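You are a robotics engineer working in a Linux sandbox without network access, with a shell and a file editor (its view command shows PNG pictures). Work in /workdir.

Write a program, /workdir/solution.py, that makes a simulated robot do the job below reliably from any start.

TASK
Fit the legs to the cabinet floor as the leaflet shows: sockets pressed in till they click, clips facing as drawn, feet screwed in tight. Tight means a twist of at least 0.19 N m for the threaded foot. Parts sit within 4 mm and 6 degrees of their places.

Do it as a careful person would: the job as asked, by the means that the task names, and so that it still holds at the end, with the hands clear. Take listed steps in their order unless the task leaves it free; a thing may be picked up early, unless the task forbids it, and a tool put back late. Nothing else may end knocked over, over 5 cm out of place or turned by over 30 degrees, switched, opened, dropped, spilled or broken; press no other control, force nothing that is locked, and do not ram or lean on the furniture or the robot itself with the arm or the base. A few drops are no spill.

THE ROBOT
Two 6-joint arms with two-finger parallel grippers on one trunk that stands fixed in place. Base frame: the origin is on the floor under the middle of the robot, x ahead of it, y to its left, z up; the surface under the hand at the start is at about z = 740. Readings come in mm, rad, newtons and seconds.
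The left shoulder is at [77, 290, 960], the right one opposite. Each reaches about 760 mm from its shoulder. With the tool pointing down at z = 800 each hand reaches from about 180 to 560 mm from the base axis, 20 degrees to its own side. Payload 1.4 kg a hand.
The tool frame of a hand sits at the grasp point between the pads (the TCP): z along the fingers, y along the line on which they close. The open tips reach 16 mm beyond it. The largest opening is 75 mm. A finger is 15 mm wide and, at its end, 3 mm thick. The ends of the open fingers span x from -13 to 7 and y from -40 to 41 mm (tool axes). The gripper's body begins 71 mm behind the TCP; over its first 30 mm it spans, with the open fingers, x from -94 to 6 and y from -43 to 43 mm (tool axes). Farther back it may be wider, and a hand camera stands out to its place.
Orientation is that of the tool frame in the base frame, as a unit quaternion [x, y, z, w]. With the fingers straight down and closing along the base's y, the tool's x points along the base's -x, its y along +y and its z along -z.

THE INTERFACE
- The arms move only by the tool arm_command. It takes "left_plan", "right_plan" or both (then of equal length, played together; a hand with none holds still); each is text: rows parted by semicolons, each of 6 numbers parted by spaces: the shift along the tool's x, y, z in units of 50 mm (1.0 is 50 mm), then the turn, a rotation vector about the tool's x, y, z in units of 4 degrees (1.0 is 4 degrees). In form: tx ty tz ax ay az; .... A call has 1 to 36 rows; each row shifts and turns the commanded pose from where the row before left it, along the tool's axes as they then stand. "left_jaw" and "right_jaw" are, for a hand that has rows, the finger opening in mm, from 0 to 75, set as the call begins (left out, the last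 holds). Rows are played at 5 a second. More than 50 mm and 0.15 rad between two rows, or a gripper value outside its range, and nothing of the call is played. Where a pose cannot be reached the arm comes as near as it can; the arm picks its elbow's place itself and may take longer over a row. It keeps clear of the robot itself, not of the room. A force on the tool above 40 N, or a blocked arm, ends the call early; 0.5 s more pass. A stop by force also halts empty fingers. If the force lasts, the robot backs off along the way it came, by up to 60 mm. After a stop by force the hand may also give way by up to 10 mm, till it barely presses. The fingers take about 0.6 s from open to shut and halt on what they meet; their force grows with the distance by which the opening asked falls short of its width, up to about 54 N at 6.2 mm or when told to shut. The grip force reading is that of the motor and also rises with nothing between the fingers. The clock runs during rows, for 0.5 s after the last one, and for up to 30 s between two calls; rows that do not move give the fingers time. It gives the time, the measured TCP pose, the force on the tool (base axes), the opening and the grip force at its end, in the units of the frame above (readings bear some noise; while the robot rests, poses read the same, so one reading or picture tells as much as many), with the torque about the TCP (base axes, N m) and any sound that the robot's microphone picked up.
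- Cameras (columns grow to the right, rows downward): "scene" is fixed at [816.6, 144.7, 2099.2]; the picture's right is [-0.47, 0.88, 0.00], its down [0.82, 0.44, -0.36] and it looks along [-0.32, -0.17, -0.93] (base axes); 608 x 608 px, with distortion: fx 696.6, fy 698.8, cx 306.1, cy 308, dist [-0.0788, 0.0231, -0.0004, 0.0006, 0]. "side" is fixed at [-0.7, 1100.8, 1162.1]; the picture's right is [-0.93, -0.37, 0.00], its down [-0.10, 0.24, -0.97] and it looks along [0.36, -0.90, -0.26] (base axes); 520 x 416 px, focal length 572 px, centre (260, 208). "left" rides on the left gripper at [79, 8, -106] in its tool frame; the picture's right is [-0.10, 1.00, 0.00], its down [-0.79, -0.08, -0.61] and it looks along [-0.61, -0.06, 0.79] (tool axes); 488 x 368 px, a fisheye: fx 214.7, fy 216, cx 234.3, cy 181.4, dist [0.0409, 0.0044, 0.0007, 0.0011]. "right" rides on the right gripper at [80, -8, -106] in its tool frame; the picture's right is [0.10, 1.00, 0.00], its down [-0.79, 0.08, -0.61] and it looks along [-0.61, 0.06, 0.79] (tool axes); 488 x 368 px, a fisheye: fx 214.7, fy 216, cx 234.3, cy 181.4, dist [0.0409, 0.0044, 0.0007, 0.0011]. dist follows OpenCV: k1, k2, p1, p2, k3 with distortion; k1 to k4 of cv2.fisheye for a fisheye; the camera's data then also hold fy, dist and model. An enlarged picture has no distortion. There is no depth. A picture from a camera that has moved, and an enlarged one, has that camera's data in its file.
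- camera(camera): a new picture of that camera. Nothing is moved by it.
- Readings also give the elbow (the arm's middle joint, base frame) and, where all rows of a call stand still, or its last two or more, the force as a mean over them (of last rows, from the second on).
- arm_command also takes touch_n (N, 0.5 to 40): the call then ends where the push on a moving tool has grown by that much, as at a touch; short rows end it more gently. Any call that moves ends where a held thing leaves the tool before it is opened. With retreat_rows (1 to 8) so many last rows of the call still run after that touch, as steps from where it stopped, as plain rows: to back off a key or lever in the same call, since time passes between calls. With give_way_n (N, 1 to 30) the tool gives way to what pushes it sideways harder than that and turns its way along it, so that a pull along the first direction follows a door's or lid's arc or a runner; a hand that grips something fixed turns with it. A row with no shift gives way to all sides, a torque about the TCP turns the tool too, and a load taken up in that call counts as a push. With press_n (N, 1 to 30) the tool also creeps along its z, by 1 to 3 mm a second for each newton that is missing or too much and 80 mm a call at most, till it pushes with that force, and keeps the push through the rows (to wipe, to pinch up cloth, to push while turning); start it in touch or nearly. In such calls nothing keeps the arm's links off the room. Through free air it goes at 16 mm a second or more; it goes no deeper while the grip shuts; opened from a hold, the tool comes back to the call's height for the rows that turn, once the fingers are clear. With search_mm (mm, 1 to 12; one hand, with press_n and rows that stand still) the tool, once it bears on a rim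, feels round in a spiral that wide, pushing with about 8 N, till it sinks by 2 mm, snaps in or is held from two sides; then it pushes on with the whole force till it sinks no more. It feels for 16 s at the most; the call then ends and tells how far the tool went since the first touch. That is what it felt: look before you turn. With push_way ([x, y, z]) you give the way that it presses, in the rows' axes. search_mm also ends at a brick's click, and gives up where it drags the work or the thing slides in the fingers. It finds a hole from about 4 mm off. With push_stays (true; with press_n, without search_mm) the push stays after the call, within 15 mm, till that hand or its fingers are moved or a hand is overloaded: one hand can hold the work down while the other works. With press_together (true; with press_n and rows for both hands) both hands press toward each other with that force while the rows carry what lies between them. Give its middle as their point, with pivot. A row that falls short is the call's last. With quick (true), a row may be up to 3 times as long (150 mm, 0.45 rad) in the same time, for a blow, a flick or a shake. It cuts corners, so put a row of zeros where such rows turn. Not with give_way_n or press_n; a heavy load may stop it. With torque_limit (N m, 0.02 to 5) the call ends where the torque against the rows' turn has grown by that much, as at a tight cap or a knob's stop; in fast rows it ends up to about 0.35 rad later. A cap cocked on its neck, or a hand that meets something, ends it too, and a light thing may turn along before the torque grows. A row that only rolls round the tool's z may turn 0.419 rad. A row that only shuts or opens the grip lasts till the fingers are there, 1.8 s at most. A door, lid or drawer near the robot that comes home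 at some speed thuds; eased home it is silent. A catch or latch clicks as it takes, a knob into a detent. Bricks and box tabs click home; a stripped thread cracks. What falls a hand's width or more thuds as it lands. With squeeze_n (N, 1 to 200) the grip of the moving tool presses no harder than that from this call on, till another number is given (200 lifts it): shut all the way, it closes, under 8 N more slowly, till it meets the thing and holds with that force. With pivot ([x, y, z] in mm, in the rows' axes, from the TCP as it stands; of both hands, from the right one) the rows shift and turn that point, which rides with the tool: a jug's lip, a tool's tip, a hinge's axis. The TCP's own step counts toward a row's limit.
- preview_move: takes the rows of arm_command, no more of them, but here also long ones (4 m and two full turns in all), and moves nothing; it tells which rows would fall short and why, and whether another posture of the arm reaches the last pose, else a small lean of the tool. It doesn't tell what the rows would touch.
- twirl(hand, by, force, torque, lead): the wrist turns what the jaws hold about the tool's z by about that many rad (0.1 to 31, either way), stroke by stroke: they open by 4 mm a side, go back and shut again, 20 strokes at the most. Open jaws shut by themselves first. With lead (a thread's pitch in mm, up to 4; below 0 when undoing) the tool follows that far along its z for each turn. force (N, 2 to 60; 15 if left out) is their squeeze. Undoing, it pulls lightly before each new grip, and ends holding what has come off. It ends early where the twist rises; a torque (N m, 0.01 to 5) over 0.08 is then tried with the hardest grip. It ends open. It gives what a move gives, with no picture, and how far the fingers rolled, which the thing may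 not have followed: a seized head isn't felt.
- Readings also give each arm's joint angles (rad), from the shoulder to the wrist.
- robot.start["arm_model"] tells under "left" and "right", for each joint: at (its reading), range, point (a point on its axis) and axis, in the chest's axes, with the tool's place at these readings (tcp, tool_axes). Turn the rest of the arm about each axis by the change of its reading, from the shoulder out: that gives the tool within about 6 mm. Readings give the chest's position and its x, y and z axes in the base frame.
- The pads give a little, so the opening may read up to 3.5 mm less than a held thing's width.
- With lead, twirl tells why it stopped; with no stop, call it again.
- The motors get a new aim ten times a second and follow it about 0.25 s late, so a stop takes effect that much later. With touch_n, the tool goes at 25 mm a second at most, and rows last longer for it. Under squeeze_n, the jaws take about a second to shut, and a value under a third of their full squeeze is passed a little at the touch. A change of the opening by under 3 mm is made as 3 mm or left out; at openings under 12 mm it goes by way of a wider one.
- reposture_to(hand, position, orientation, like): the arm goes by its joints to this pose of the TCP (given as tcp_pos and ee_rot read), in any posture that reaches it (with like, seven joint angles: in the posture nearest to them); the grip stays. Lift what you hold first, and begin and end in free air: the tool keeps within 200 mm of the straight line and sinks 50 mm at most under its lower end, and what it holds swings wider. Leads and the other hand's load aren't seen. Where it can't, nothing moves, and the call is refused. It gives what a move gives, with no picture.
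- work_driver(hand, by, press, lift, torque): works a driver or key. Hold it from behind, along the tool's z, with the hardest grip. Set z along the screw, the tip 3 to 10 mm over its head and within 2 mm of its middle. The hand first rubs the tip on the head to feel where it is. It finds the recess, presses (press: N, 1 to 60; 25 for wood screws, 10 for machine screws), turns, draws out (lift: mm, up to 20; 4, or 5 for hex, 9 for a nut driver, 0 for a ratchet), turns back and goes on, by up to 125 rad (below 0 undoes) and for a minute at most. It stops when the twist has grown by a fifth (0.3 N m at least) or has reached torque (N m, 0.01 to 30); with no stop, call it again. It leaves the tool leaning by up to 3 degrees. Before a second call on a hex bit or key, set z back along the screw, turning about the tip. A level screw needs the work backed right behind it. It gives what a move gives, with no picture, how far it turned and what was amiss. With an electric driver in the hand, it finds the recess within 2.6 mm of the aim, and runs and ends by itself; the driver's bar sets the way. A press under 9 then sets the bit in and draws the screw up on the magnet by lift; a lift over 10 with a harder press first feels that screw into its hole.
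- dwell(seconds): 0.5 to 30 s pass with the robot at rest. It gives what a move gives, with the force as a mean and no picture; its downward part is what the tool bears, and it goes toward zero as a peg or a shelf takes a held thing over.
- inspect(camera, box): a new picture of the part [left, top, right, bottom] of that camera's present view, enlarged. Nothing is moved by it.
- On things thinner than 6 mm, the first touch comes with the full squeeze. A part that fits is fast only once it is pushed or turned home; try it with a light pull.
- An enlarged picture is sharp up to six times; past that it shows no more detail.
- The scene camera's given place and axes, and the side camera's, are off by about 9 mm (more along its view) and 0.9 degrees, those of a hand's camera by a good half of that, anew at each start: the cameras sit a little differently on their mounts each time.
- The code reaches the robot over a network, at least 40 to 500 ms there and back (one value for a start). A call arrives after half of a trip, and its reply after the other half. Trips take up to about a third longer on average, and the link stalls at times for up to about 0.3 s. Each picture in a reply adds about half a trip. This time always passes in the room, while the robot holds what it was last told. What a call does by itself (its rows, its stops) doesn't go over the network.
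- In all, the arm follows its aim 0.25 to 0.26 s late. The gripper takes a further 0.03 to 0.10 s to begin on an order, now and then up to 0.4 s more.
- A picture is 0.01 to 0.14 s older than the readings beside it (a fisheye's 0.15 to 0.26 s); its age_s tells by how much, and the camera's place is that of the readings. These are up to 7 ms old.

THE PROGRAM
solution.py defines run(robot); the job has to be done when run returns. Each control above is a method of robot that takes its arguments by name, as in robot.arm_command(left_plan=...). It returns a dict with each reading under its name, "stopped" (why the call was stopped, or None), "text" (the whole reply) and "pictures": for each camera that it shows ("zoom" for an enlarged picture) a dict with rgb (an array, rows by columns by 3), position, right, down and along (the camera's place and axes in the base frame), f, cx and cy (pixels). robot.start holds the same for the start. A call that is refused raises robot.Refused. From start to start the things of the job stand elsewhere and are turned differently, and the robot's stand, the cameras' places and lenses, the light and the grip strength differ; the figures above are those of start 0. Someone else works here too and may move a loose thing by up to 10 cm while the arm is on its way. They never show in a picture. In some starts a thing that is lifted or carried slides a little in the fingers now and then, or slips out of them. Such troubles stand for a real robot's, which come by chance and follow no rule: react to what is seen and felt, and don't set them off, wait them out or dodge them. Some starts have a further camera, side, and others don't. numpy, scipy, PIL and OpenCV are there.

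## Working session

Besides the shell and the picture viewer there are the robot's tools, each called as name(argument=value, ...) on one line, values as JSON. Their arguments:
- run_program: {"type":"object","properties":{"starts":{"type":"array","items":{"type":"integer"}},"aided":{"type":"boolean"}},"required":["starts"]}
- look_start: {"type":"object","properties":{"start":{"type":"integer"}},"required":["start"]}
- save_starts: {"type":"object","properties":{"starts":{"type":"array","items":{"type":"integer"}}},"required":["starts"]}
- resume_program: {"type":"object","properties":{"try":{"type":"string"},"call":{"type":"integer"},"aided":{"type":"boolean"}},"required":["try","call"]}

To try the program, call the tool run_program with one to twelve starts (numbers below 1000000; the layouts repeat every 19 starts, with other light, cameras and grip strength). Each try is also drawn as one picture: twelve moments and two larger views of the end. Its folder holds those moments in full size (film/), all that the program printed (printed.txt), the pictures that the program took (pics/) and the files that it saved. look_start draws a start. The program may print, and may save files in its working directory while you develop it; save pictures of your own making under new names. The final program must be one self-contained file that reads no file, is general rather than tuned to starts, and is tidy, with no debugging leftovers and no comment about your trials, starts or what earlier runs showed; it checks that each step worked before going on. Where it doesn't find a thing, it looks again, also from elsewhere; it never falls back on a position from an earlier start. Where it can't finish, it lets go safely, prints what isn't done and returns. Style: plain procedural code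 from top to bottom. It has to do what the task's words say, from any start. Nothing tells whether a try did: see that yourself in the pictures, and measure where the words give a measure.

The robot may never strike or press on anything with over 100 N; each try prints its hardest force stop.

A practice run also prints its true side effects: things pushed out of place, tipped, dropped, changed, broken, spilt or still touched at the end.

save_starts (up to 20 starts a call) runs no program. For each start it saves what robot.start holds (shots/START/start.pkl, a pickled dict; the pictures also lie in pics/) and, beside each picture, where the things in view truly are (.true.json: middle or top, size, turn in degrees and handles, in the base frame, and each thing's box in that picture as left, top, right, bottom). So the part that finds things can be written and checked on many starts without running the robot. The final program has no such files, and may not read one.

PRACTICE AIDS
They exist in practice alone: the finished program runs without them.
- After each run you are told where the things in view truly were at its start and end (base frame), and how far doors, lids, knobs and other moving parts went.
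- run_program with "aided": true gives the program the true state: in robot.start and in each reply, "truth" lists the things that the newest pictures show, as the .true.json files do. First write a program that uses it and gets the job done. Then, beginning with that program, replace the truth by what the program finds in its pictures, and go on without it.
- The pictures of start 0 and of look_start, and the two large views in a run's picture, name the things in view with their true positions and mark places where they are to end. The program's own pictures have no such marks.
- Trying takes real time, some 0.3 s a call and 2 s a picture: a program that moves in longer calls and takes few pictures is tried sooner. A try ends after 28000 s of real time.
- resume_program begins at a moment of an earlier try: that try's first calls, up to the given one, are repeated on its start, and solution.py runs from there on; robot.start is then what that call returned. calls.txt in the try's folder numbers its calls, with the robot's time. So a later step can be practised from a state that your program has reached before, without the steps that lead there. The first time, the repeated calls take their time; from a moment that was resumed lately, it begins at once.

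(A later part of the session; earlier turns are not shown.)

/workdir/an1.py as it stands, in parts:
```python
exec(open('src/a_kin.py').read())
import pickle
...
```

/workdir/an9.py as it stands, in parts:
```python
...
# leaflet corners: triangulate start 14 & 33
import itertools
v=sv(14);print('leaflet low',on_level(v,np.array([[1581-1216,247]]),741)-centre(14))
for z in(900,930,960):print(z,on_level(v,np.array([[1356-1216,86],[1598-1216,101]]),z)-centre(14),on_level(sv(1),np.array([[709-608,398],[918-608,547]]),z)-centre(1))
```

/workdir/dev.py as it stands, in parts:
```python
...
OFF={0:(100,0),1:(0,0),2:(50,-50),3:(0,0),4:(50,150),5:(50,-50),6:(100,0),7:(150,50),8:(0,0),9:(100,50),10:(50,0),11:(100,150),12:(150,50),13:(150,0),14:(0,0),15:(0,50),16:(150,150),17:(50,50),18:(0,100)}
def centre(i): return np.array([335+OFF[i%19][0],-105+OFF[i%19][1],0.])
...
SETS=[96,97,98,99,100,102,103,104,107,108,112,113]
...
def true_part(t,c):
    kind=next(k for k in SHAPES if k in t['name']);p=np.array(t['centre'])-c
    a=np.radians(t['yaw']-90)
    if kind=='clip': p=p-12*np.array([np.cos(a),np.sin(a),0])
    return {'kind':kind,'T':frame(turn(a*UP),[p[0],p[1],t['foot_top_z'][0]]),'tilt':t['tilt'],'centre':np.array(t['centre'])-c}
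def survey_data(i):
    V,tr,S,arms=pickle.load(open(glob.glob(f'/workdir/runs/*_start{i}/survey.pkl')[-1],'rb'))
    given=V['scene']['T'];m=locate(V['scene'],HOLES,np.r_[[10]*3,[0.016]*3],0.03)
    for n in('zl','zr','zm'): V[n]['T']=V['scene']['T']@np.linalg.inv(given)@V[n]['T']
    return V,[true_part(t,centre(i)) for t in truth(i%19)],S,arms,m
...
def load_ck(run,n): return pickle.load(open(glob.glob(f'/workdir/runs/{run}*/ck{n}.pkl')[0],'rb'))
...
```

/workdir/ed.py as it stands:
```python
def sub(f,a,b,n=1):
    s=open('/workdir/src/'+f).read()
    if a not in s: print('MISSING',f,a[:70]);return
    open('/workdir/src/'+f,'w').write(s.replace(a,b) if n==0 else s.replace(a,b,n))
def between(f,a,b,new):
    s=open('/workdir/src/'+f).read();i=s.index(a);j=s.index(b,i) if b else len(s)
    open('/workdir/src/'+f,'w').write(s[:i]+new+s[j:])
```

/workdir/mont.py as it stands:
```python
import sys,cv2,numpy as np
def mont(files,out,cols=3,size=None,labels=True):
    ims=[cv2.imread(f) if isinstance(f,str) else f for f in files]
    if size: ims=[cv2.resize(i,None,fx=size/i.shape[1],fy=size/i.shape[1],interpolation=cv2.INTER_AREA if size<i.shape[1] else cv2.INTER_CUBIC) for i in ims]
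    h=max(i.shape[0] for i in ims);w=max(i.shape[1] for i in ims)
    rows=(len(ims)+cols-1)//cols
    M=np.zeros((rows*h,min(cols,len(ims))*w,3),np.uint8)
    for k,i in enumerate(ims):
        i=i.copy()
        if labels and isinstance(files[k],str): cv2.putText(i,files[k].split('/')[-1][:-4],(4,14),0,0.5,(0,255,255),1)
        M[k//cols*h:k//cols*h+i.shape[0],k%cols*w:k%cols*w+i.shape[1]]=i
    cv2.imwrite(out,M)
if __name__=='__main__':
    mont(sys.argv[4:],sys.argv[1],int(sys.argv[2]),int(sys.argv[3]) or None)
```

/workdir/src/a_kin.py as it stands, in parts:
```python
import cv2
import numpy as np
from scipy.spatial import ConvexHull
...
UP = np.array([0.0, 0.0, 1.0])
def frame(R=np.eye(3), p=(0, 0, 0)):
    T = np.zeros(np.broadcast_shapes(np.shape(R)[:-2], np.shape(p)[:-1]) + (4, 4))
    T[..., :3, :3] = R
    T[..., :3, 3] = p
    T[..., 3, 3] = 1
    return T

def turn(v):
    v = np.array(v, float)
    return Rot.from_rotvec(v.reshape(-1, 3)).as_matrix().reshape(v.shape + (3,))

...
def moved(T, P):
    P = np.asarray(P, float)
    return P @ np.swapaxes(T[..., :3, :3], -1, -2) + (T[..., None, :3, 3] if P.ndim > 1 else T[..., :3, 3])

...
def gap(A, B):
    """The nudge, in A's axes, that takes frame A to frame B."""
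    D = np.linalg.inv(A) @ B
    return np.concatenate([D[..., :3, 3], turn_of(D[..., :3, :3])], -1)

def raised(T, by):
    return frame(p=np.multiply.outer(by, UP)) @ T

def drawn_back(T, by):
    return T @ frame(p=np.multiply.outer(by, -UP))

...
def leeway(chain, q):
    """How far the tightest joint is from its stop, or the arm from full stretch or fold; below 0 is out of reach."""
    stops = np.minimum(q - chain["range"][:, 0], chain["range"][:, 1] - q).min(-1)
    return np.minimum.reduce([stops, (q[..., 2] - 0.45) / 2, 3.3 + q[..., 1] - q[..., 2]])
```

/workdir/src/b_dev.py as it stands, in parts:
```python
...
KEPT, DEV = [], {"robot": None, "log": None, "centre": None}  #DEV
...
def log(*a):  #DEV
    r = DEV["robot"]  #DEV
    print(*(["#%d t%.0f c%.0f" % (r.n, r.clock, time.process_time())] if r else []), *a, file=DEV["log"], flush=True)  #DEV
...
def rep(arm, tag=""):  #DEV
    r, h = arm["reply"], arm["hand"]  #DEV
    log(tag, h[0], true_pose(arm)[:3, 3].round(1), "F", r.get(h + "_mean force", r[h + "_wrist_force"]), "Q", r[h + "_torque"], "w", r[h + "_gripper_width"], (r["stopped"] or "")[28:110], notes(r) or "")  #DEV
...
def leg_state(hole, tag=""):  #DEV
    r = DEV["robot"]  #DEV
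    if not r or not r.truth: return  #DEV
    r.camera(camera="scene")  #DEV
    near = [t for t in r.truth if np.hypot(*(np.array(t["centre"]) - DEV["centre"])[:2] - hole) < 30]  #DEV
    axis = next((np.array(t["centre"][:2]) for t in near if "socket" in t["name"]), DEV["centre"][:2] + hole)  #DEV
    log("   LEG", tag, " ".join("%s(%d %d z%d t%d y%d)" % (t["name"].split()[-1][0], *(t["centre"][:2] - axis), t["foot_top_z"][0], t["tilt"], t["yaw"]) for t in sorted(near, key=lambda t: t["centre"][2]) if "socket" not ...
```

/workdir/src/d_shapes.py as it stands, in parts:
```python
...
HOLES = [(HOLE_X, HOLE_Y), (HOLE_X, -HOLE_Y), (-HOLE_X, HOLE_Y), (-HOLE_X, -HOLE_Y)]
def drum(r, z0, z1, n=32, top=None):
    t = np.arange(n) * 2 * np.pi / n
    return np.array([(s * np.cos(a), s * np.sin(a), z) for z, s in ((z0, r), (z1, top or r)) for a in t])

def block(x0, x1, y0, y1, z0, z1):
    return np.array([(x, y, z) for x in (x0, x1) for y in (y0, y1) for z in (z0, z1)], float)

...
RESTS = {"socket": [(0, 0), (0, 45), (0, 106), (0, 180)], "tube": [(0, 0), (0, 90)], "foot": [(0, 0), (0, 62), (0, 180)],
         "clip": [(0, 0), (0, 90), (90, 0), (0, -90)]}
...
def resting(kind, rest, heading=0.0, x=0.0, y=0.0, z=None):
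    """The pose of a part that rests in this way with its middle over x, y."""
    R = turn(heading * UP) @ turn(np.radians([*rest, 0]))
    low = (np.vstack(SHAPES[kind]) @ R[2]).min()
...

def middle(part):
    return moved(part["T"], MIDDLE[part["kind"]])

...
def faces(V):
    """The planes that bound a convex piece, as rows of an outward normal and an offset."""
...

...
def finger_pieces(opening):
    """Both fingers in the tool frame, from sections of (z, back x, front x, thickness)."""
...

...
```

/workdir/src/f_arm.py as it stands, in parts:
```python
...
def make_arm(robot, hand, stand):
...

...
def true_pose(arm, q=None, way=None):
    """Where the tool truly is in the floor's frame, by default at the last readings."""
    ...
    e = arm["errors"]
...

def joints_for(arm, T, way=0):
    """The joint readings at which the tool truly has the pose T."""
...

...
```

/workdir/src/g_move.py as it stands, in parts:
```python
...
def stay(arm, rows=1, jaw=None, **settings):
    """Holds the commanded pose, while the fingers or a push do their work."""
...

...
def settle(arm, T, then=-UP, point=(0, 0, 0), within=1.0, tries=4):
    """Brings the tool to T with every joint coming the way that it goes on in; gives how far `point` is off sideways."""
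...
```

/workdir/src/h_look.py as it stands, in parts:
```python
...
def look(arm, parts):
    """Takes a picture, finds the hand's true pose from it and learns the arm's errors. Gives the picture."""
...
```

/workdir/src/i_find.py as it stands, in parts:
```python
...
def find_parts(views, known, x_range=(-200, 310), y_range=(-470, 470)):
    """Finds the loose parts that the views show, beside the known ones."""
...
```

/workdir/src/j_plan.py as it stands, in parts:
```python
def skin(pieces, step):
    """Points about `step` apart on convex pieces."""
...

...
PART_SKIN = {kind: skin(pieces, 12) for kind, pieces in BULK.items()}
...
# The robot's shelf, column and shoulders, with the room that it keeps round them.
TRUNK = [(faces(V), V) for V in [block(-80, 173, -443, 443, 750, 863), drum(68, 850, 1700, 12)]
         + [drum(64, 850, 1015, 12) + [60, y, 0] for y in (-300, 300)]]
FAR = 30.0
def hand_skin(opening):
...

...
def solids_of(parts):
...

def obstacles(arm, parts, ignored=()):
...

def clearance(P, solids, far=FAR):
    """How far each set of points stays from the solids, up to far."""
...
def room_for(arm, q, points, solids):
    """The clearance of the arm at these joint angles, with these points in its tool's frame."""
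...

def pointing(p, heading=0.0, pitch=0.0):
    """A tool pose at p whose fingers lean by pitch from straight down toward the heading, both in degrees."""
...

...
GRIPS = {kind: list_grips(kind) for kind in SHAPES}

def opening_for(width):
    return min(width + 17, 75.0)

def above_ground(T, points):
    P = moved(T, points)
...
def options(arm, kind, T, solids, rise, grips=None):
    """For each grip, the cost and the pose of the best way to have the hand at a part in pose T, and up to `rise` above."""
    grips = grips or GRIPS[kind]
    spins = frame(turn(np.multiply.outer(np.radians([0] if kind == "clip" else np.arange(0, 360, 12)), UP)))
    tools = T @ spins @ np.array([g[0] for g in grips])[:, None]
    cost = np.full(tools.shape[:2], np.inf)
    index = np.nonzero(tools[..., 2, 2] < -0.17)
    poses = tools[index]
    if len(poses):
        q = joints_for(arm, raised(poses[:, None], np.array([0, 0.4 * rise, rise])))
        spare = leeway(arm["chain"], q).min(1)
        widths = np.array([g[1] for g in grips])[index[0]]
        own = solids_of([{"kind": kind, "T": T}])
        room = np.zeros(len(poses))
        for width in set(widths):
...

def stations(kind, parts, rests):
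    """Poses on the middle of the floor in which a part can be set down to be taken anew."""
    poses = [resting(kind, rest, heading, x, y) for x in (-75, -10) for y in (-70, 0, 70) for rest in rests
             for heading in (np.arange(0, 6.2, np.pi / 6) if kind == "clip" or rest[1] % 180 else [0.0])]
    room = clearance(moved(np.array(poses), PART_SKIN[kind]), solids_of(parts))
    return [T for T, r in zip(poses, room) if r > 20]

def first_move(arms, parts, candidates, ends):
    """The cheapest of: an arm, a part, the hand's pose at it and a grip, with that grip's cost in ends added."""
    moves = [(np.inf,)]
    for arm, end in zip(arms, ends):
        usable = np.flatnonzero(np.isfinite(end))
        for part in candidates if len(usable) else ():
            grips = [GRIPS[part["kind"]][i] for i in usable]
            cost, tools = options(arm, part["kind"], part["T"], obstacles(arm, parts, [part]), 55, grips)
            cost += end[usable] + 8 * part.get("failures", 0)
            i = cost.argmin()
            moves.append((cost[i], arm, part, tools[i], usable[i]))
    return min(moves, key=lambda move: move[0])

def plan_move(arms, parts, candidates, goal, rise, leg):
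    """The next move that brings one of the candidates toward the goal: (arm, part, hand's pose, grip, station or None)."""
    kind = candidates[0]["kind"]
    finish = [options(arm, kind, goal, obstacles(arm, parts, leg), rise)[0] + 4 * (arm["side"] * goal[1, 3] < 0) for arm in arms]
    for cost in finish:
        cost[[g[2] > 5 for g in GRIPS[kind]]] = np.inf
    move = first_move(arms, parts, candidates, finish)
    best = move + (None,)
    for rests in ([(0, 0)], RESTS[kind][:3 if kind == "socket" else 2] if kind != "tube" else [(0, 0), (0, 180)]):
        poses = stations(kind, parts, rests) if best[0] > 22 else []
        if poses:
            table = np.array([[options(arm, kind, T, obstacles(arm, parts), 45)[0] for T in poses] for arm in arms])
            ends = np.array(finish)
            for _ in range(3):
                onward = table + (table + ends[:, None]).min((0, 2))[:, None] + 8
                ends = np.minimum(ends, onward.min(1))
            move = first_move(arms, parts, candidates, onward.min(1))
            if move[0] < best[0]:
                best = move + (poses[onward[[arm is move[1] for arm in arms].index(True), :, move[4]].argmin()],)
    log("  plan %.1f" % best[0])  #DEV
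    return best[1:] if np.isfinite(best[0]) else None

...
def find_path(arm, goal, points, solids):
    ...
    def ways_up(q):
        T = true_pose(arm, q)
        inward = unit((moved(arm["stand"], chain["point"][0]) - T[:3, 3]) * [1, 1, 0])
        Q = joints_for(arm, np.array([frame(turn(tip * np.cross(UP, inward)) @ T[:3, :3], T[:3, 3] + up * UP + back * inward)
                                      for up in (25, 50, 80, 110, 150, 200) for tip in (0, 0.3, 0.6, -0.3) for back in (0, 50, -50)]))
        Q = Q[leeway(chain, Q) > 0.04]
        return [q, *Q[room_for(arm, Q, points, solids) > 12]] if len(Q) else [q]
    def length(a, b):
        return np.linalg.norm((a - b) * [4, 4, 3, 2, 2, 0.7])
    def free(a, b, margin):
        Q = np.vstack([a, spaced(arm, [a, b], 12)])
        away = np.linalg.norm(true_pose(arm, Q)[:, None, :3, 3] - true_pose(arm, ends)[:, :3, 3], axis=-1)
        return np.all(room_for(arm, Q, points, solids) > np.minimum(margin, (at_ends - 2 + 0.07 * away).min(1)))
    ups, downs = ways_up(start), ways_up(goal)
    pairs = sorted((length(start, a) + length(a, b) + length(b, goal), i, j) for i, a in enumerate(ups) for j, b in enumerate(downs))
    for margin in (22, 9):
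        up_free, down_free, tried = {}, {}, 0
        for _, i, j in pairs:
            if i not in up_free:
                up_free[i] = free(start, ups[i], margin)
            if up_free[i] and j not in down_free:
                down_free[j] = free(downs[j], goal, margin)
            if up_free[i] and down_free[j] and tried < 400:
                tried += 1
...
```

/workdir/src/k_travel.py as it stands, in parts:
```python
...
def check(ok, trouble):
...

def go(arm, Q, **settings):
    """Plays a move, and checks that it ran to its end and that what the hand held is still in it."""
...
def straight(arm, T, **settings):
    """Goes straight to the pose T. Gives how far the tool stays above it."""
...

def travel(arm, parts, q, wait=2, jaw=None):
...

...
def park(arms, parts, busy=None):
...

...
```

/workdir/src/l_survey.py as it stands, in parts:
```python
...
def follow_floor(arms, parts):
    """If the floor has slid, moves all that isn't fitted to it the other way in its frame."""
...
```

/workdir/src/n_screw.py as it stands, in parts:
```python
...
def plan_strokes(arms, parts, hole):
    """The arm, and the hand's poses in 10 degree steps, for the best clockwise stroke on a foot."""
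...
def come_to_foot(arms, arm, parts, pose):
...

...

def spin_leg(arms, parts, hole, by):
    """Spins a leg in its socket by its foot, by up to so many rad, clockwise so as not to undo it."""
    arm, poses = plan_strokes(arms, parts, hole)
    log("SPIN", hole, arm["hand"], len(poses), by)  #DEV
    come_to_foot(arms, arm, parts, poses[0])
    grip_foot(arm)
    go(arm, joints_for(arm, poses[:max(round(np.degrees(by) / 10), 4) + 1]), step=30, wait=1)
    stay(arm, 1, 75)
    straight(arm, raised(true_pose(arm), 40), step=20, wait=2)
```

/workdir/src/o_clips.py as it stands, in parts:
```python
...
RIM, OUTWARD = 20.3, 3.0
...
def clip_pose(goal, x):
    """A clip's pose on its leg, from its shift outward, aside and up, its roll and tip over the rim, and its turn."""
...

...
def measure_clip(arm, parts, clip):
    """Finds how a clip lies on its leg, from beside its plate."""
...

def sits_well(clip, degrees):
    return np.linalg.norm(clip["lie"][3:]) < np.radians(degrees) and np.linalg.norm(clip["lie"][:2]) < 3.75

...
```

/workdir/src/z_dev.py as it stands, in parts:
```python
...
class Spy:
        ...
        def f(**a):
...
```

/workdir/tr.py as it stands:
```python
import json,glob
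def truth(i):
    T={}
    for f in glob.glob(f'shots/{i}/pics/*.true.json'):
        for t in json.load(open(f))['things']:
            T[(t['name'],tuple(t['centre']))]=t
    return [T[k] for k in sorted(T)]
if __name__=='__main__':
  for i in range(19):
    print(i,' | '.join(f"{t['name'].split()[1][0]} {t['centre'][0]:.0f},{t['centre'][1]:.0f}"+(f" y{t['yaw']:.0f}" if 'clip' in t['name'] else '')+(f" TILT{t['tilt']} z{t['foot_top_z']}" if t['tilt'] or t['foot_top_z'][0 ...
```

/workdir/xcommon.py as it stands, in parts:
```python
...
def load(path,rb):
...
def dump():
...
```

```bash
cd /workdir; cat > /tmp/e1.py <<'EOF'
import sys; sys.path.insert(0,'/workdir')
from ed import *
between('o_clips.py','def sits_well',None,'''def sits_well(lie, degrees):
    return np.linalg.norm(lie[3:]) < np.radians(degrees) and np.linalg.norm(lie[:2]) < 3.75

def list_plate_grips():
    """The tool's poses in a clip's frame for taking its plate by the ends, or by the faces beside the neck; with width and cost."""
    grips = [(drawn_back(pointing([33, 0, 8], heading, pitch), 9), 43.5, 2 + (pitch / 25) ** 2)
             for heading in (0, 180) for pitch in range(-70, 71, 5)]
    finger = skin(finger_pieces(0), 2)
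    for side, way, pitch in itertools.product((-1, 1), (-1, 1), np.arange(15, 71, 2.5)):
        tool = drawn_back(pointing([0, 0, 0], 90 * side * way, -pitch * way), 14)
        P = moved(tool, finger)
        beside = side * (10 - (side * P[P[:, 2] < 12, 1]).min())
        grips += [(frame(turn([0, roll, 0]), [33.7, beside, 3]) @ tool, 4.6, (pitch / 25) ** 2 - 80 * roll) for roll in (0, -0.05, -0.1, -0.14)]
    return grips

PLATE_GRIPS = list_plate_grips()

def plan_turn(arms, parts, clip):
    """The arm, the grip and the poses through which to take a clip by its plate, as far toward its goal as one grip can."""
    yaw, aim = clip["lie"][5], clip.get("aim", 0)
    level = [clip_pose(clip["goal"], [OUTWARD / 2, 0, 0, 0, -0.02, a]) for a in np.linspace(yaw, aim, int(abs(yaw - aim) / 0.17) + 2)]
    best = (np.inf,)
    for arm in arms:
        solids = obstacles(arm, parts, [clip])
        for grip, width, cost in PLATE_GRIPS:
            start = clip["T"] if width > 10 else frame(level[0][:3, :3], moved(clip["T"], [33, 0, 7]) - level[0][:3, :3] @ [33, 0, 7])
            poses = np.array([start, *level])
            Q = joints_for(arm, drawn_back((poses @ grip)[:, None], np.array([0, 15, 35])))
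            spare = leeway(arm["chain"], Q).min(1)
            count = np.argmin(np.r_[spare > 0.05, False])
            if count > 2:
                room = room_for(arm, Q[:count].reshape(-1, 6), hand_skin(width + 11), solids).reshape(-1, 3).min(1)
                count = np.argmin(np.r_[room > 2.5, False])
            if count > 3 or count == len(poses):
                cost += 300 / (room[:count].min() ** 2 + 5) + 0.25 / spare[:count].min() + (len(poses) - count) * 8 + 25 * (count < len(poses))
                cost += sum(weight for hand, used, weight in clip.get("grips", ()) if hand == arm["hand"] and np.abs(used - grip)[:3, :3].max() < 0.25)
                best = min(best, (cost, arm, grip, width, poses[:count], count == len(poses)), key=lambda plan: plan[0])
    log("  plan %.1f" % best[0])  #DEV
    return best[1:]

def draw_out(arm, tool, axes, shift, window, tries):
    """Lowers a held clip onto its seat while drawing it outward; anew, if the readings put it outside the window."""
    aim = np.array(shift, float)
    for tried in range(tries):
        if tried:
            straight(arm, raised(tool, 2), step=3, wait=1)
        straight(arm, frame(p=axes @ aim) @ tool, step=2, wait=4)
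        off = (true_pose(arm) - tool)[:3, 3] @ axes - shift
        log("  placed", (off + shift + [OUTWARD / 2, 0, 0]).round(1))  #DEV
        if np.linalg.norm(off[:2] / window) < 1 + 0.2 * tried:
            break
        aim[:2] -= 0.6 * np.clip(off[:2], -2, 2)

def turn_clip(arms, parts, clip, arm, grip, width, poses, whole):
    """Takes a clip by its plate, levels it, turns it and lets go of it with its ring's ends just against the tube."""
    tool = poses[0] @ grip
    log("TURN", clip["hole"], clip["goal"][2, 3], arm["hand"], width, len(poses), whole, "way", grip[:3, 2].round(2), "aim %.1f" % np.degrees(clip.get("aim", 0)))  #DEV
    park(arms, parts, arm)
    clip.setdefault("grips", []).append([arm["hand"], grip, 25])
    travel(arm, parts, joints_for(arm, drawn_back(tool, 35)), 3, width + 11)
    look(arm, parts)
    settle(arm, drawn_back(tool, 22), tool[:3, 2], within=1.3)
    straight(arm, tool, step=6, wait=2)
    rep(arm, "at plate %s" % ((true_pose(arm) - tool)[:3, 3] @ poses[0][:3, :3]).round(1))  #DEV
    if np.linalg.norm(gap(tool, true_pose(arm))[:3]) < 4.5:
        stay(arm, 1, 0, squeeze_n=30)
        stay(arm, 2)
        rep(arm, "shut")  #DEV
        leg_state(clip["hole"], "shut")  #DEV
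    if abs(arm["width"] - width) < 2.5:
        clip["grips"][-1][2] = 1.5
        tools = poses[1:] @ grip @ frame(p=gap(tool, true_pose(arm))[:3] * [1, 0, 1])
        go(arm, joints_for(arm, raised(tools, 2)), step=8, wait=1)
        # Opening fingers ease a plate back by its faces, so it may be drawn too far; by its ends, the tube would fling it back.
        out, window, sink = (3.4, [0.7, 1.2], 1) if width > 10 else (4.4, [1.1, 0.75], 1.2 + 5 * max(clip["lie"][4], 0))
        out += np.random.uniform(-0.7, 0.7) * DEV.get("vary", 0)  #DEV
        draw_out(arm, tools[-1], poses[-1][:3, :3], [out - OUTWARD / 2, 0, -sink], window, 4 if whole else 1)
        leg_state(clip["hole"], "placed")  #DEV
        clip.update(T=poses[-1], lie=gap(clip["goal"], poses[-1]), turned=whole)
    stay(arm, 4, width + 11)
    leg_state(clip["hole"], "freed")  #DEV
    straight(arm, drawn_back(true_pose(arm), 35), step=10)

def set_clips(arms, parts, hole):
    """Brings a leg's clips, which screwing drags round and tips, level and to face as drawn."""
    clips = sorted((p for p in parts if p["kind"] == "clip" and p.get("hole") == hole), key=lambda p: p["goal"][2, 3])
    lower, upper = clips[0], clips[-1]
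    arm = arms[int(hole[1] < 0)]
    while True:
        park(arms, parts, arm)
        follow_floor(arms, parts)
        for clip in clips[::-1]:
            measure_clip(arm, parts, clip)
        leg_state(hole, "seen")  #DEV
        upper["tries"] = upper.get("tries", 0) + 1
        degrees = min(4.2 + 0.15 * upper["tries"] / len(clips), 5.5)
        if all(sits_well(clip["lie"], degrees) for clip in clips):
            for clip in clips:
                clip["set"] = True
            return
        check(upper["tries"] < 16 * len(clips), "a clip won't stay as drawn")
        # The upper clip's weight levels the lower one, and turning the lower one upsets the upper.
        amiss = [upper]
        if lower is not upper and not sits_well(lower["lie"] * [1, 1, 1, 0, 0, 1], degrees):
            amiss.insert(int(abs(upper["lie"][5]) > 0.35), lower)
            if amiss[0] is lower:
                upper["turned"] = False
                amiss = amiss[:1 + (abs(upper["lie"][5]) > 0.1)]
        if amiss[0].pop("turned", False) and 0.05 < abs(amiss[0]["lie"][5]) < 0.2:
            amiss[0]["aim"] = np.clip(amiss[0].get("aim", 0) - 0.35 * amiss[0]["lie"][5], -0.06, 0.06)
        for clip in amiss:
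            plan = plan_turn(arms, parts, clip)
            if plan:
                turn_clip(arms, parts, clip, *plan)
                break
        else:
            spin_leg(arms, parts, hole, amiss[0]["lie"][5] % (2 * np.pi))
''')
sub('a_kin.py','import cv2\n','import itertools\n\nimport cv2\n')
sub('j_plan.py','''TRUNK = [(faces(V), V) for V in [block(-80, 173, -443, 443, 750, 863), drum(68, 850, 1700, 12)]
         + [drum(64, 850, 1015, 12) + [60, y, 0] for y in (-300, 300)]]''','''TRUNK = [(faces(V), V) for V in [block(-80, 171, -441, 441, 750, 861), drum(66, 850, 1700, 12)]
         + [drum(62, 850, 1015, 12) + [60, y, 0] for y in (-300, 300)]]''')
sub('j_plan.py','''        Q = joints_for(arm, np.array([frame(turn(tip * np.cross(UP, inward)) @ T[:3, :3], T[:3, 3] + up * UP + back * inward)
                                      for up in (25, 50, 80, 110, 150, 200) for tip in (0, 0.3, 0.6, -0.3) for back in (0, 50, -50)]))
''','''        Q = joints_for(arm, np.array([frame(turn(tip * np.cross(UP, inward)) @ T[:3, :3], T[:3, 3] + up * UP + back * inward)
                                      for up in (25, 50, 80, 110, 150, 200) for tip in (0, 0.3, 0.6, -0.3) for back in (0, 50, -50)]
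                                     + [raised(drawn_back(T, back), up) for back in (30, 60, 100) for up in (0, 30, 70)]))
''')
sub('j_plan.py','''    def free(a, b, margin):
''','''    def free(a, b, margin):
''')
sub('j_plan.py','np.minimum(margin, (at_ends - 2 + 0.07 * away).min(1))','np.minimum(margin, (at_ends - 2 + 0.004 * margin * away).min(1))')
sub('j_plan.py','for margin in (22, 9):','for margin in (22, 11, 4):')
EOF
python3 /tmp/e1.py; cat > an38.py <<'EOF'
from dev import *
import sys,io,contextlib
arms0,parts,_,_=load_ck('034_start40',494)
for p in parts:
    p['goal']=p['T']
    if p['kind']=='foot': p['T']=raised(p['T'],-13)
clips=sorted([p for p in parts if p['kind']=='clip'],key=lambda p:(p['hole'],p['T'][2,3]))
for lay in sorted(set(OFF.values())):
    arms=[dict(a,errors=a['errors']*0,rest=np.eye(4),stand=frame(p=[-335-lay[0],105-lay[1],0])) for a in arms0]
    row=[]
    for clip in clips:
        out=[]
        for yaw in (-3,-50,-110):
            clip['lie']=np.r_[0,0,0,0,0.22,np.radians(yaw)];clip['T']=clip_pose(clip['goal'],clip['lie'])
            with contextlib.redirect_stdout(io.StringIO()) as f: m=plan_turn(arms,parts,clip)
            out.append('%s%s%s%s%s'%(m[0]['hand'][0],'EF'[m[2]<10],f.getvalue().split()[1][:-2],'' if m[4] else '~','r%d'%round(100*m[1][0,2]) if m[2]<10 and m[1][0,2]>0.01 else '') if m else '-')
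        clip['T']=clip['goal'];row.append(' '.join(out))
    print('%9s'%(lay,),' | '.join(row),flush=True)
EOF
time python3 an38.py
```

```text
   (0, 0) rF16r9 rF16r9 rE102~ | lE10 lE11 lF74~ | lF24r6 rE25 lE21 | lE5 lF53~ lF60~
  (0, 50) rF16r9 rF17r9 rE102~ | lE8 lE8 lF71~ | lF20r9 rE31 lE15 | lE4 lF53~ lF61~
 (0, 100) rF16r9 rF17r9 rE103~ | lE7 lE7 lF68~ | lF18r9 - lE95~ | lE4 lF53~ lF95~
(50, -50) rF5 rF5 rE76~ | lE10 lE40~ rF83~ | rF9 rE56~ lE14 | lE6 lF52~ lF62~
  (50, 0) rF5 rF5 rE67~ | lE10 lE10 rF79~ | rF9 rE26 lE14 | lE4 lF52~ lF61~
 (50, 50) rF5 rF5 rE67~ | lE7 lE7 lF74~ | lF7 - lE14 | lE4 lF53~ lF64~
(50, 150) rF5 rF8 rE59~ | lE6 lE7 lF71~r4 | lF6 - lE95~ | lE4 lF53~ lF88~
 (100, 0) rF5 rF6 rE63~ | lE8 lE8 lF72~ | rF9 lE12 lE14 | lE4 lF52~ rF108~
(100, 50) rF5 rF7 rE56~ | lE7 lE7 lF75~ | lF8 lF9 lE14 | lE4 lF52~ rF115~
(100, 150) rF5 lF19 lE66~ | lE6 lE7 lF72~ | lF6 lF6 lE95~ | lE4 lF52~ lF101~r13
 (150, 0) rF5 rF8 rF52~ | lE8 lE10 lF33 | rF9 rF9 lE14 | lE7 lF52~ rF122~r2
(150, 50) rF5 rE9 rF19 | lE7 lE9 lF51~ | rF9 rF9 lE15 | lE7 lF52~ rF133~r7
(150, 150) rF5 lE9 lE9 | lE6 lE9 lF86~r9 | lF6 lF6 lE26 | - lF52~ -
real	3m39.755s
user	4m5.197s
sys	0m0.666s
```

```bash
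cd /workdir; cat > an39.py <<'EOF'
from dev import *
arms0,parts,_,_=load_ck('034_start40',494)
for p in parts:
    p['goal']=p['T']
    if p['kind']=='foot': p['T']=raised(p['T'],-13)
clips=sorted([p for p in parts if p['kind']=='clip'],key=lambda p:(p['hole'],p['T'][2,3]))
lay=(150,150);clip=clips[3]
arm=dict(arms0[0],errors=arms0[0]['errors']*0,rest=np.eye(4),stand=frame(p=[-335-lay[0],105-lay[1],0]))
solids=obstacles(arm,parts,[clip])
for g,w,c in PLATE_GRIPS:
    if w<10 and abs(g[0,2])>0.001: continue
    T=clip_pose(clip['goal'],np.r_[1.5,0,0,0,0,0])@g
    Q=joints_for(arm,drawn_back(T,np.array([0,15,35])))
    s=leeway(arm['chain'],Q).min()
    if s>0.0 and abs(round(np.degrees(np.arccos(-g[2,2])))%5)<0.1:
        rooms=[room_for(arm,Q,hand_skin(w+11),[x]).min() for x in solids];i=np.argmin(rooms)
        print(w,g[:3,2],g[:3,0],'s%.2f'%s,'room %.1f'%rooms[i],solids[i][1].mean(0).round())
EOF
python3 an39.py
```

```text
43.5 [-0.57  0.   -0.82] [-0.82  0.    0.57] s0.01 room 17.8 [ 85. 160. 787.]
43.5 [-0.5   0.   -0.87] [-0.87  0.    0.5 ] s0.05 room 17.8 [ 85. 160. 787.]
43.5 [-0.42  0.   -0.91] [-0.91  0.    0.42] s0.08 room 17.9 [ 85. 160. 787.]
43.5 [-0.34  0.   -0.94] [-0.94  0.    0.34] s0.09 room 18.0 [ 85. 160. 787.]
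43.5 [-0.26  0.   -0.97] [-0.97  0.    0.26] s0.10 room 15.4 [ 85. 160. 886.]
43.5 [-0.17  0.   -0.98] [-0.98  0.    0.17] s0.10 room 8.9 [ 85. 160. 886.]
43.5 [-0.09  0.   -1.  ] [-1.    0.    0.09] s0.09 room 2.3 [ 85. 160. 886.]
43.5 [ 0.  0. -1.] [-1.  0.  0.] s0.08 room -4.0 [ 85. 160. 886.]
43.5 [ 0.09  0.   -1.  ] [-1.    0.   -0.09] s0.05 room -2.7 [ 85. 160. 886.]
43.5 [ 0.17  0.   -0.98] [-0.98  0.   -0.17] s0.01 room -0.9 [ 85. 160. 886.]
43.5 [-0.17  0.   -0.98] [ 0.98 -0.   -0.17] s0.03 room -4.0 [ 85. 160. 886.]
43.5 [-0.26  0.   -0.97] [ 0.97 -0.   -0.26] s0.06 room -2.9 [ 85. 160. 886.]
43.5 [-0.34  0.   -0.94] [ 0.94 -0.   -0.34] s0.08 room -4.7 [ 85. 160. 886.]
43.5 [-0.42  0.   -0.91] [ 0.91 -0.   -0.42] s0.09 room -3.8 [ 85. 160. 886.]
43.5 [-0.5   0.   -0.87] [ 0.87 -0.   -0.5 ] s0.09 room 3.0 [ 85. 160. 886.]
43.5 [-0.57  0.   -0.82] [ 0.82 -0.   -0.57] s0.08 room 7.2 [ 85. 160. 886.]
43.5 [-0.64  0.   -0.77] [ 0.77 -0.   -0.64] s0.07 room 8.0 [ 85. 160. 886.]
43.5 [-0.71  0.   -0.71] [ 0.71 -0.   -0.71] s0.03 room 9.4 [ 85. 160. 886.]
4.6 [ 0.   -0.26 -0.97] [-0.    0.97 -0.26] s0.36 room -8.6 [ 84. 160. 826.]
4.6 [ 0.   -0.34 -0.94] [-0.    0.94 -0.34] s0.44 room -4.6 [ 84. 160. 826.]
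4.6 [ 0.   -0.42 -0.91] [-0.    0.91 -0.42] s0.52 room -5.4 [ 85. 160. 886.]
4.6 [ 0.   -0.5  -0.87] [-0.    0.87 -0.5 ] s0.58 room -5.1 [ 85. 160. 886.]
4.6 [ 0.   -0.57 -0.82] [-0.    0.82 -0.57] s0.65 room -4.6 [ 85. 160. 886.]
4.6 [ 0.   -0.64 -0.77] [-0.    0.77 -0.64] s0.70 room -4.8 [ 85. 160. 886.]
4.6 [ 0.   -0.71 -0.71] [-0.    0.71 -0.71] s0.76 room -6.7 [-85. 160. 821.]
4.6 [ 0.   -0.77 -0.64] [-0.    0.64 -0.77] s0.80 room -6.7 [-85. 160. 807.]
4.6 [ 0.   -0.82 -0.57] [-0.    0.57 -0.82] s0.79 room -6.7 [-85. 160. 787.]
4.6 [ 0.   -0.87 -0.5 ] [-0.    0.5  -0.87] s0.71 room -6.8 [-85. 160. 787.]
4.6 [ 0.   -0.91 -0.42] [-0.    0.42 -0.91] s0.63 room -6.7 [-85. 160. 787.]
4.6 [ 0.   -0.94 -0.34] [-0.    0.34 -0.94] s0.42 room -13.3 [  0.   0. 731.]
```

```bash
cd /workdir; cat > /tmp/e2.py <<'EOF'
import sys; sys.path.insert(0,'/workdir')
from ed import *
between('n_screw.py','def spin_leg',None,'''def spin_leg(arms, parts, hole, by):
    """Spins a leg in its socket by so many rad clockwise, holding its foot too lightly to undo it. A tipped clip goes along."""
    arm, poses = plan_strokes(arms, parts, hole)
    log("SPIN", hole, arm["hand"], len(poses), "%.0f" % np.degrees(by))  #DEV
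    poses = poses if by > 0 else poses[::-1]
    come_to_foot(arms, arm, parts, poses[0])
    Q = joints_for(arm, poses)
    at, left = 0, max(round(abs(np.degrees(by)) / 10), 2)
    while left:
        go(arm, Q[at::-1], step=44, wait=1)
        at = min(left, len(Q) - 1)
        left -= at
        stay(arm, 1, 0, squeeze_n=2.5)
        stay(arm, 2)
        rep(arm, "light grip")  #DEV
        go(arm, Q[:at + 1], step=30, wait=1)
        stay(arm, 1, 75)
        leg_state(hole, "spun")  #DEV
    straight(arm, raised(true_pose(arm), 40), step=20, wait=2)
''')
between('o_clips.py','        # The upper clip\'s weight',None,'''        # The upper clip's weight levels the lower one, and turning the lower one upsets the upper, unless that is far round.
        clip = upper if abs(upper["lie"][5]) > 0.35 or sits_well(lower["lie"] * [1, 1, 1, 0, 0, 1], degrees) else lower
        if clip.pop("turned", False) and 0.05 < abs(clip["lie"][5]) < 0.2:
            clip["aim"] = np.clip(clip.get("aim", 0) - 0.35 * clip["lie"][5], -0.06, 0.06)
        upper["turned"], spun = False, upper.pop("spun", False)
        plan = plan_turn(arms, parts, clip)
        if plan and (plan[-1] or spun or clip is not upper):
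            turn_clip(arms, parts, clip, *plan)
        else:
            spin_leg(arms, parts, hole, upper["lie"][5] if clip is upper else -0.6)
            upper["spun"] = True
''')
sub('o_clips.py','np.r_[spare > 0.05, False]','np.r_[spare > 0.015, False]')
EOF
python3 /tmp/e2.py; cat > an40.py <<'EOF'
from dev import *
for i in (1,3,7,10,4,8,12,17,18):
    for t in truth(i):
        if t['tilt']>0.5 : print(i,OFF[i],t['name'],np.array(t['centre'])-centre(i),t['tilt'],t['yaw'],t['foot_top_z'])
for t in truth(14): print(t['name'],np.array(t['centre'])-centre(14),t['tilt'],t['yaw'],t['foot_top_z'])
EOF
python3 an40.py; ls /tmp/f*.pkl
```

```text
1 (0, 0) kickboard clip [150. 429. 757.] 28 93.0 [740.0, 774.0]
3 (0, 0) threaded foot [231. 397. 762.] 180 -145.0 [740.0, 784.0]
7 (150, 50) threaded foot [243. 425. 762.] 180 -125.0 [740.0, 784.0]
10 (50, 0) threaded foot [237. 390. 762.] 180 -1.0 [740.0, 784.0]
4 (50, 150) threaded foot [168. 399. 760.] 60 -69.0 [715.0, 804.0]
8 (0, 0) threaded foot [168. 374. 760.] 59 107.0 [724.0, 796.0]
12 (150, 50) threaded foot [166. 358. 760.] 60 53.0 [715.0, 805.0]
17 (50, 50) leg tube [217. 411. 756.] 90 91.0 [733.0, 778.0]
18 (0, 100) leg socket [ -5. 257. 773.] 1 178.0 [752.0, 794.0]
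kickboard clip [-133.  361.  759.] 0 -96.0 [752.0, 766.0]
kickboard clip [-128. -358.  759.] 0 -30.0 [752.0, 766.0]
kickboard clip [-85. 425. 759.] 0 175.0 [752.0, 766.0]
kickboard clip [ -50. -361.  759.] 0 -84.0 [752.0, 766.0]
leg socket [-120. -272.  772.] 0 -90.0 [752.0, 793.0]
leg socket [-120.  272.  772.] 0 -90.0 [752.0, 793.0]
leg socket [-57. 349. 772.] 0 80.0 [752.0, 793.0]
leg socket [ -35. -272.  772.] 0 -90.0 [752.0, 793.0]
leg tube [  43. -262.  804.] 0 -90.0 [752.0, 857.0]
leg tube [ 57. 417. 804.] 0 -91.0 [752.0, 857.0]
leg tube [ 109. -262.  804.] 0 -90.0 [752.0, 857.0]
leg tube [109. 262. 804.] 0 -90.0 [752.0, 857.0]
threaded foot [  37. -345.  774.] 0 -90.0 [752.0, 796.0]
threaded foot [ 39. 311. 774.] 0 -91.0 [752.0, 796.0]
threaded foot [ 120. -345.  774.] 0 -90.0 [752.0, 796.0]
threaded foot [120. 345. 774.] 0 -90.0 [752.0, 796.0]
/tmp/f102.pkl
/tmp/f103.pkl
/tmp/f107.pkl
/tmp/f112.pkl
/tmp/f96.pkl
/tmp/f98.pkl
/tmp/f99.pkl
```

```bash
cd /workdir; cat > /tmp/e3.py <<'EOF'
import sys; sys.path.insert(0,'/workdir')
from ed import *
sub('j_plan.py','''def opening_for(width):
    return min(width + 17, 75.0)
''','''def opening_for(width):
    """How far to open for a grip of this width; at a foot's stem, far enough to pass its disc."""
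    return min(width + 17, 75.0) if width > 25 else 68.0
''')
between('j_plan.py','def stations(','def first_move','''# By rising effort: how a part may be let go on the floor to be taken anew, each with the rest that it then falls into.
LETTINGS = {"socket": [[(0, 0)], [(45, 45), (106, 106), (180, 180)]], "tube": [[(0, 0)], [(180, 180), (90, 90)]],
            "foot": [[(0, 0)], [(62, 62), (82, 62), (180, 180)]], "clip": [[(0, 0)], [(90, 90)]]}

def stations(kind, parts, lettings):
    """Poses on the middle of the floor in which a part can be let go, each with the pose in which it comes to rest."""
    pairs = np.array([[resting(kind, (0, tilt), heading, x, y) for tilt in tilts] for tilts in lettings
                      for x, y in ((-75, -60), (-75, 0), (-75, 60), (0, -70), (0, 0), (0, 70))
                      for heading in (np.arange(0, 6.2, np.pi / 6) if kind == "clip" or tilts[1] % 180 else [0.0])])
    return pairs[clearance(moved(pairs[:, 0], PART_SKIN[kind]), solids_of(parts)) > 20]

''')
between('j_plan.py','    for rests in ([(0, 0)], RESTS','    log("  plan %.1f" % best[0])','''    for effort, enough in ((1, 22), (2, 45)):
        pairs = stations(kind, parts, sum(LETTINGS[kind][:effort], [])) if best[0] > enough else []
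        if len(pairs):
            poses, index = np.unique(pairs.reshape(-1, 4, 4), axis=0, return_inverse=True)
            table = np.array([[options(arm, kind, T, solids, 45)[0] for T in poses] for arm in arms for solids in [obstacles(arm, parts)]])
            put, take = (table[:, i] for i in index.reshape(-1, 2).T)
            # A tube that is laid down may roll away.
            put = put + (8 + 60 * (kind == "tube") * (np.abs(pairs[:, 0, 2, 2]) < 0.5))[:, None]
            ends = np.array(finish)
            for _ in range(3):
                onward = put + (take + ends[:, None]).min((0, 2))[:, None]
                ends = np.minimum(ends, onward.min(1))
            move = first_move(arms, parts, candidates, onward.min(1))
            if move[0] < best[0]:
                best = move + (pairs[onward[[arm is move[1] for arm in arms].index(True), :, move[4]].argmin()],)
''')
sub('t6.py' if 0 else 'j_plan.py','index = np.nonzero(tools[..., 2, 2] < -0.17)','index = np.nonzero(tools[..., 2, 2] < -0.17)')
EOF
python3 /tmp/e3.py
cat > t6.py <<'EOF'
from dev import *
import sys,io,contextlib,os
class R: pass
JOB=[('socket',h,759,0,25) for h in HOLES]+[('tube',h,774,0,40) for h in HOLES]+[('clip',HOLES[0],800,90,92),('clip',HOLES[2],800,90,92),('clip',HOLES[2],814,180,80),('clip',HOLES[3],800,180,92)]+[('foot',h,861,0,32) for h in HOLES]
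for i in [int(a) for a in sys.argv[1:]]:
    rb=R();rb.start=pickle.load(open(f'shots/{i}/start.pkl','rb'));S=frame(p=-centre(i))
    arms=[make_arm(rb,h,S) for h in('left','right')]
    parts=[true_part(t,centre(i)) for t in truth(i)]
    if any(p['tilt']>2 for p in parts):
        n=next(k for k in SETS+[0] if k%19==i or k==0)
        if n:
            if not os.path.exists(f'/tmp/f{n}.pkl'):
                V=survey_data(n)[0];pickle.dump(find_parts([v for k,v in V.items() if k!='scene'],[]),open(f'/tmp/f{n}.pkl','wb'))
            F=pickle.load(open(f'/tmp/f{n}.pkl','rb'))
        for p in parts:
            if p['tilt']>2: p['T']=min(F,key=lambda f:np.linalg.norm(middle(f)-p['centre']))['T'] if n else resting('foot',(0,180),0,*p['centre'][:2])
            if p['tilt']==90:
                print('tube axis',p['T'][:3,2])
                if os.environ.get('FLIP'): p['T']=p['T']@frame(turn([0,np.pi,0]),[0,0,105])
    out=[];t0=time.time()
    for kind,hole,z,yaw,rise in JOB:
        goal=frame(turn(np.radians(yaw)*UP),[*hole,z]);leg=[p for p in parts if p.get('hole')==hole]
        for n in range(5):
            with contextlib.redirect_stdout(io.StringIO()) as f: m=plan_move(arms,parts,[p for p in parts if p['kind']==kind and 'hole' not in p],goal,rise,leg)
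            if m is None: out.append(kind[0]+'-NONE');break
            arm,part,tool,g,st=m
            out.append('%s%s%.0f/%s'%(kind[0],arm['hand'][0].upper(),np.degrees(np.arccos(min(1,-tool[2,2]))),f.getvalue().split()[1][:-2])+('>[%d,%d t%.0f]'%(*st[0][:2,3],np.degrees(np.arccos(st[0][2,2].clip(-1,1)))) if st is not None else ''))
            if st is None: part.update(T=goal,hole=hole);break
            part['T']=st[1]
    print(i,'%.0fs'%(time.time()-t0),' '.join(out),flush=True)
EOF
(python3 t6.py 3 7 10 17 > /tmp/a.txt 2>&1 &  python3 t6.py 4 8 12 1 > /tmp/b.txt 2>&1; wait); cat /tmp/a.txt /tmp/b.txt
```

```text
3 50s sL0/5 sR0/5 sL5/5 sR5/5 tL5/5 tR5/5 tL5/5 tR5/5 cL5/6 cL10/5 cR5/9 cR0/5 fL10/5 fR5/5 fR10/9 fL50/35>[0,21 t82] fR32/9
7 40s sL20/7 sR5/6 sL5/5 sR0/5 tL25/8 tR20/7 tL25/8 tR25/8 cL30/11 cL5/7 cR15/12 cR5/5 fL30/9 fR25/8 fR25/13 fL50/38>[-64,-41 t82] fR22/9
10 33s sL0/5 sR0/5 sL5/5 sR5/5 tL10/6 tR5/5 tL5/5 tR5/5 cL10/6 cL15/9 cR5/9 cR0/5 fL15/6 fR10/5 fR10/10 fL50/38>[-64,-41 t82] fR22/9
tube axis [-1.   -0.02  0.  ]
17 18s sL0/5 sR0/5 sL5/5 sR5/5 tL10/5 tR5/5 tR15/10 tL20/91>[52,70 t90] tR55/14 cL5/6 cL5/6 cR10/10 cR0/5 fL10/6 fR10/5 fL5/5 fR5/5
4 16s sL5/5 sR0/5 sL0/4 sR5/5 tL5/5 tR5/5 tL5/5 tR5/5 cL0/5 cL0/5 cR30/18 cR0/5 fL10/5 fR10/5 fR30/13 fL18/23
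8 12s sL0/5 sR0/5 sL10/5 sR5/5 tL5/5 tR5/5 tL5/5 tR5/5 cL5/6 cL5/7 cR5/9 cR0/5 fL10/5 fR5/5 fR5/10 fL2/17
12 43s sL20/7 sR5/6 sL0/5 sR5/5 tL25/8 tR20/7 tL25/8 tR20/8 cL30/11 cL5/5 cR25/13 cR5/5 fL30/9 fR25/8 fR25/13 fL38/27>[-85,18 t82] fR22/9
1 21s sL5/5 sR0/5 sL0/4 sR5/5 tL5/5 tR5/5 tL5/5 tR5/5 cL5/6 cR0/11 cR0/9 cL8/20>[-71,6 t0] cR0/5 fL10/5 fR5/5 fL5/5 fR5/5
```

```bash
cd /workdir; cat > an41.py <<'EOF'
from dev import *
import sys
class R: pass
i=17;rb=R();rb.start=pickle.load(open(f'shots/{i}/start.pkl','rb'));S=frame(p=-centre(i))
arms=[make_arm(rb,h,S) for h in('left','right')]
parts=[true_part(t,centre(i)) for t in truth(i)]
F=pickle.load(open('/tmp/f112.pkl','rb'))
for p in parts:
    if p['tilt']>2: p['T']=min(F,key=lambda f:np.linalg.norm(middle(f)-p['centre']))['T'];tube=p
print([(p['kind'],p['centre'][:2]) for p in parts if p['centre'][1]>230])
keep_=[p for p in parts if p['kind'] in('foot','clip') or p is tube]
legs=[{'kind':k,'T':frame(p=[*h,z]),'hole':h} for h in HOLES for k,z in(('socket',759),('tube',774)) if not(k=='tube' and h==HOLES[3])]
P=keep_+legs
c,tools=options(arms[0],'tube',tube['T'],obstacles(arms[0],P,[tube]),55)
pairs=stations('tube',P,[(0,0)])
put=np.array([options(arms[0],'tube',T,obstacles(arms[0],P),45)[0] for T in pairs[:,0]])
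for g,a,b,t in zip(GRIPS['tube'],c,put.T,tools):
    if np.isfinite(a) or np.isfinite(b).any() and abs(g[0][2,2])<0.8: print(g[0][2,3].round(),g[0][:3,2],g[0][:3,0],'pick %.0f'%a,'put',b.round())
EOF
python3 an41.py
```

```text
[('clip', array([-134.,  378.])), ('clip', array([-50., 376.])), ('socket', array([-120.,  272.])), ('socket', array([-35., 272.])), ('tube', array([ 43., 262.])), ('tube', array([217., 411.])), ('foot', array([ 81., 421.])), ('foot', array([120., 345.]))]
77.0 [-0.94  0.   -0.34] [-0.34  0.    0.94] pick inf put [13. inf inf 14. 13. 13.]
77.0 [-0.87  0.   -0.5 ] [-0.5   0.    0.87] pick inf put [10. inf inf 11. 10. 10.]
77.0 [-0.77  0.   -0.64] [-0.64  0.    0.77] pick inf put [ 8.  9. inf  9.  8.  8.]
77.0 [-0.64  0.   -0.77] [-0.77  0.    0.64] pick inf put [6. 6. 7. 7. 6. 6.]
77.0 [ 0.64  0.   -0.77] [-0.77  0.   -0.64] pick inf put [6. 6. 6. 6. 6. 6.]
77.0 [ 0.77  0.   -0.64] [-0.64  0.   -0.77] pick inf put [8. 8. 8. 8. 8. 8.]
77.0 [ 0.87  0.   -0.5 ] [-0.5   0.   -0.87] pick inf put [10. 10. 10. 10. 10. 10.]
77.0 [ 0.94  0.   -0.34] [-0.34  0.   -0.94] pick inf put [13. 13. 20. 13. 13. 13.]
77.0 [ 0.98  0.   -0.17] [-0.17  0.   -0.98] pick inf put [18. 19. inf inf inf inf]
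56.0 [-0.94  0.   -0.34] [-0.34  0.    0.94] pick 5 put [inf inf inf inf inf inf]
57.0 [-0.87  0.   -0.5 ] [-0.5   0.    0.87] pick inf put [11. inf inf 11. 11. 11.]
58.0 [-0.77  0.   -0.64] [-0.64  0.    0.77] pick inf put [ 9. 10. inf  9.  9.  8.]
58.0 [-0.64  0.   -0.77] [-0.77  0.    0.64] pick inf put [7. 7. 7. 7. 7. 7.]
58.0 [ 0.64  0.   -0.77] [-0.77  0.   -0.64] pick inf put [6. 6. 6. 6. 6. 6.]
58.0 [ 0.77  0.   -0.64] [-0.64  0.   -0.77] pick inf put [ 8.  8. 10.  8.  8.  8.]
57.0 [ 0.87  0.   -0.5 ] [-0.5   0.   -0.87] pick inf put [10. 10. 15. 10. 10. 10.]
56.0 [ 0.94  0.   -0.34] [-0.34  0.   -0.94] pick inf put [13. 13. inf 22. 22. 21.]
31.0 [-0.77  0.   -0.64] [-0.64  0.    0.77] pick inf put [12. 12. inf 12. 12. 12.]
31.0 [-0.64  0.   -0.77] [-0.77  0.    0.64] pick inf put [ 9.  9. 10. 10.  9.  9.]
31.0 [ 0.77  0.   -0.64] [-0.64  0.   -0.77] pick inf put [11. 11. 14. 11. 11. 11.]
30.0 [ 0.87  0.   -0.5 ] [-0.5   0.   -0.87] pick inf put [13. 13. inf 14. 14. 14.]
```

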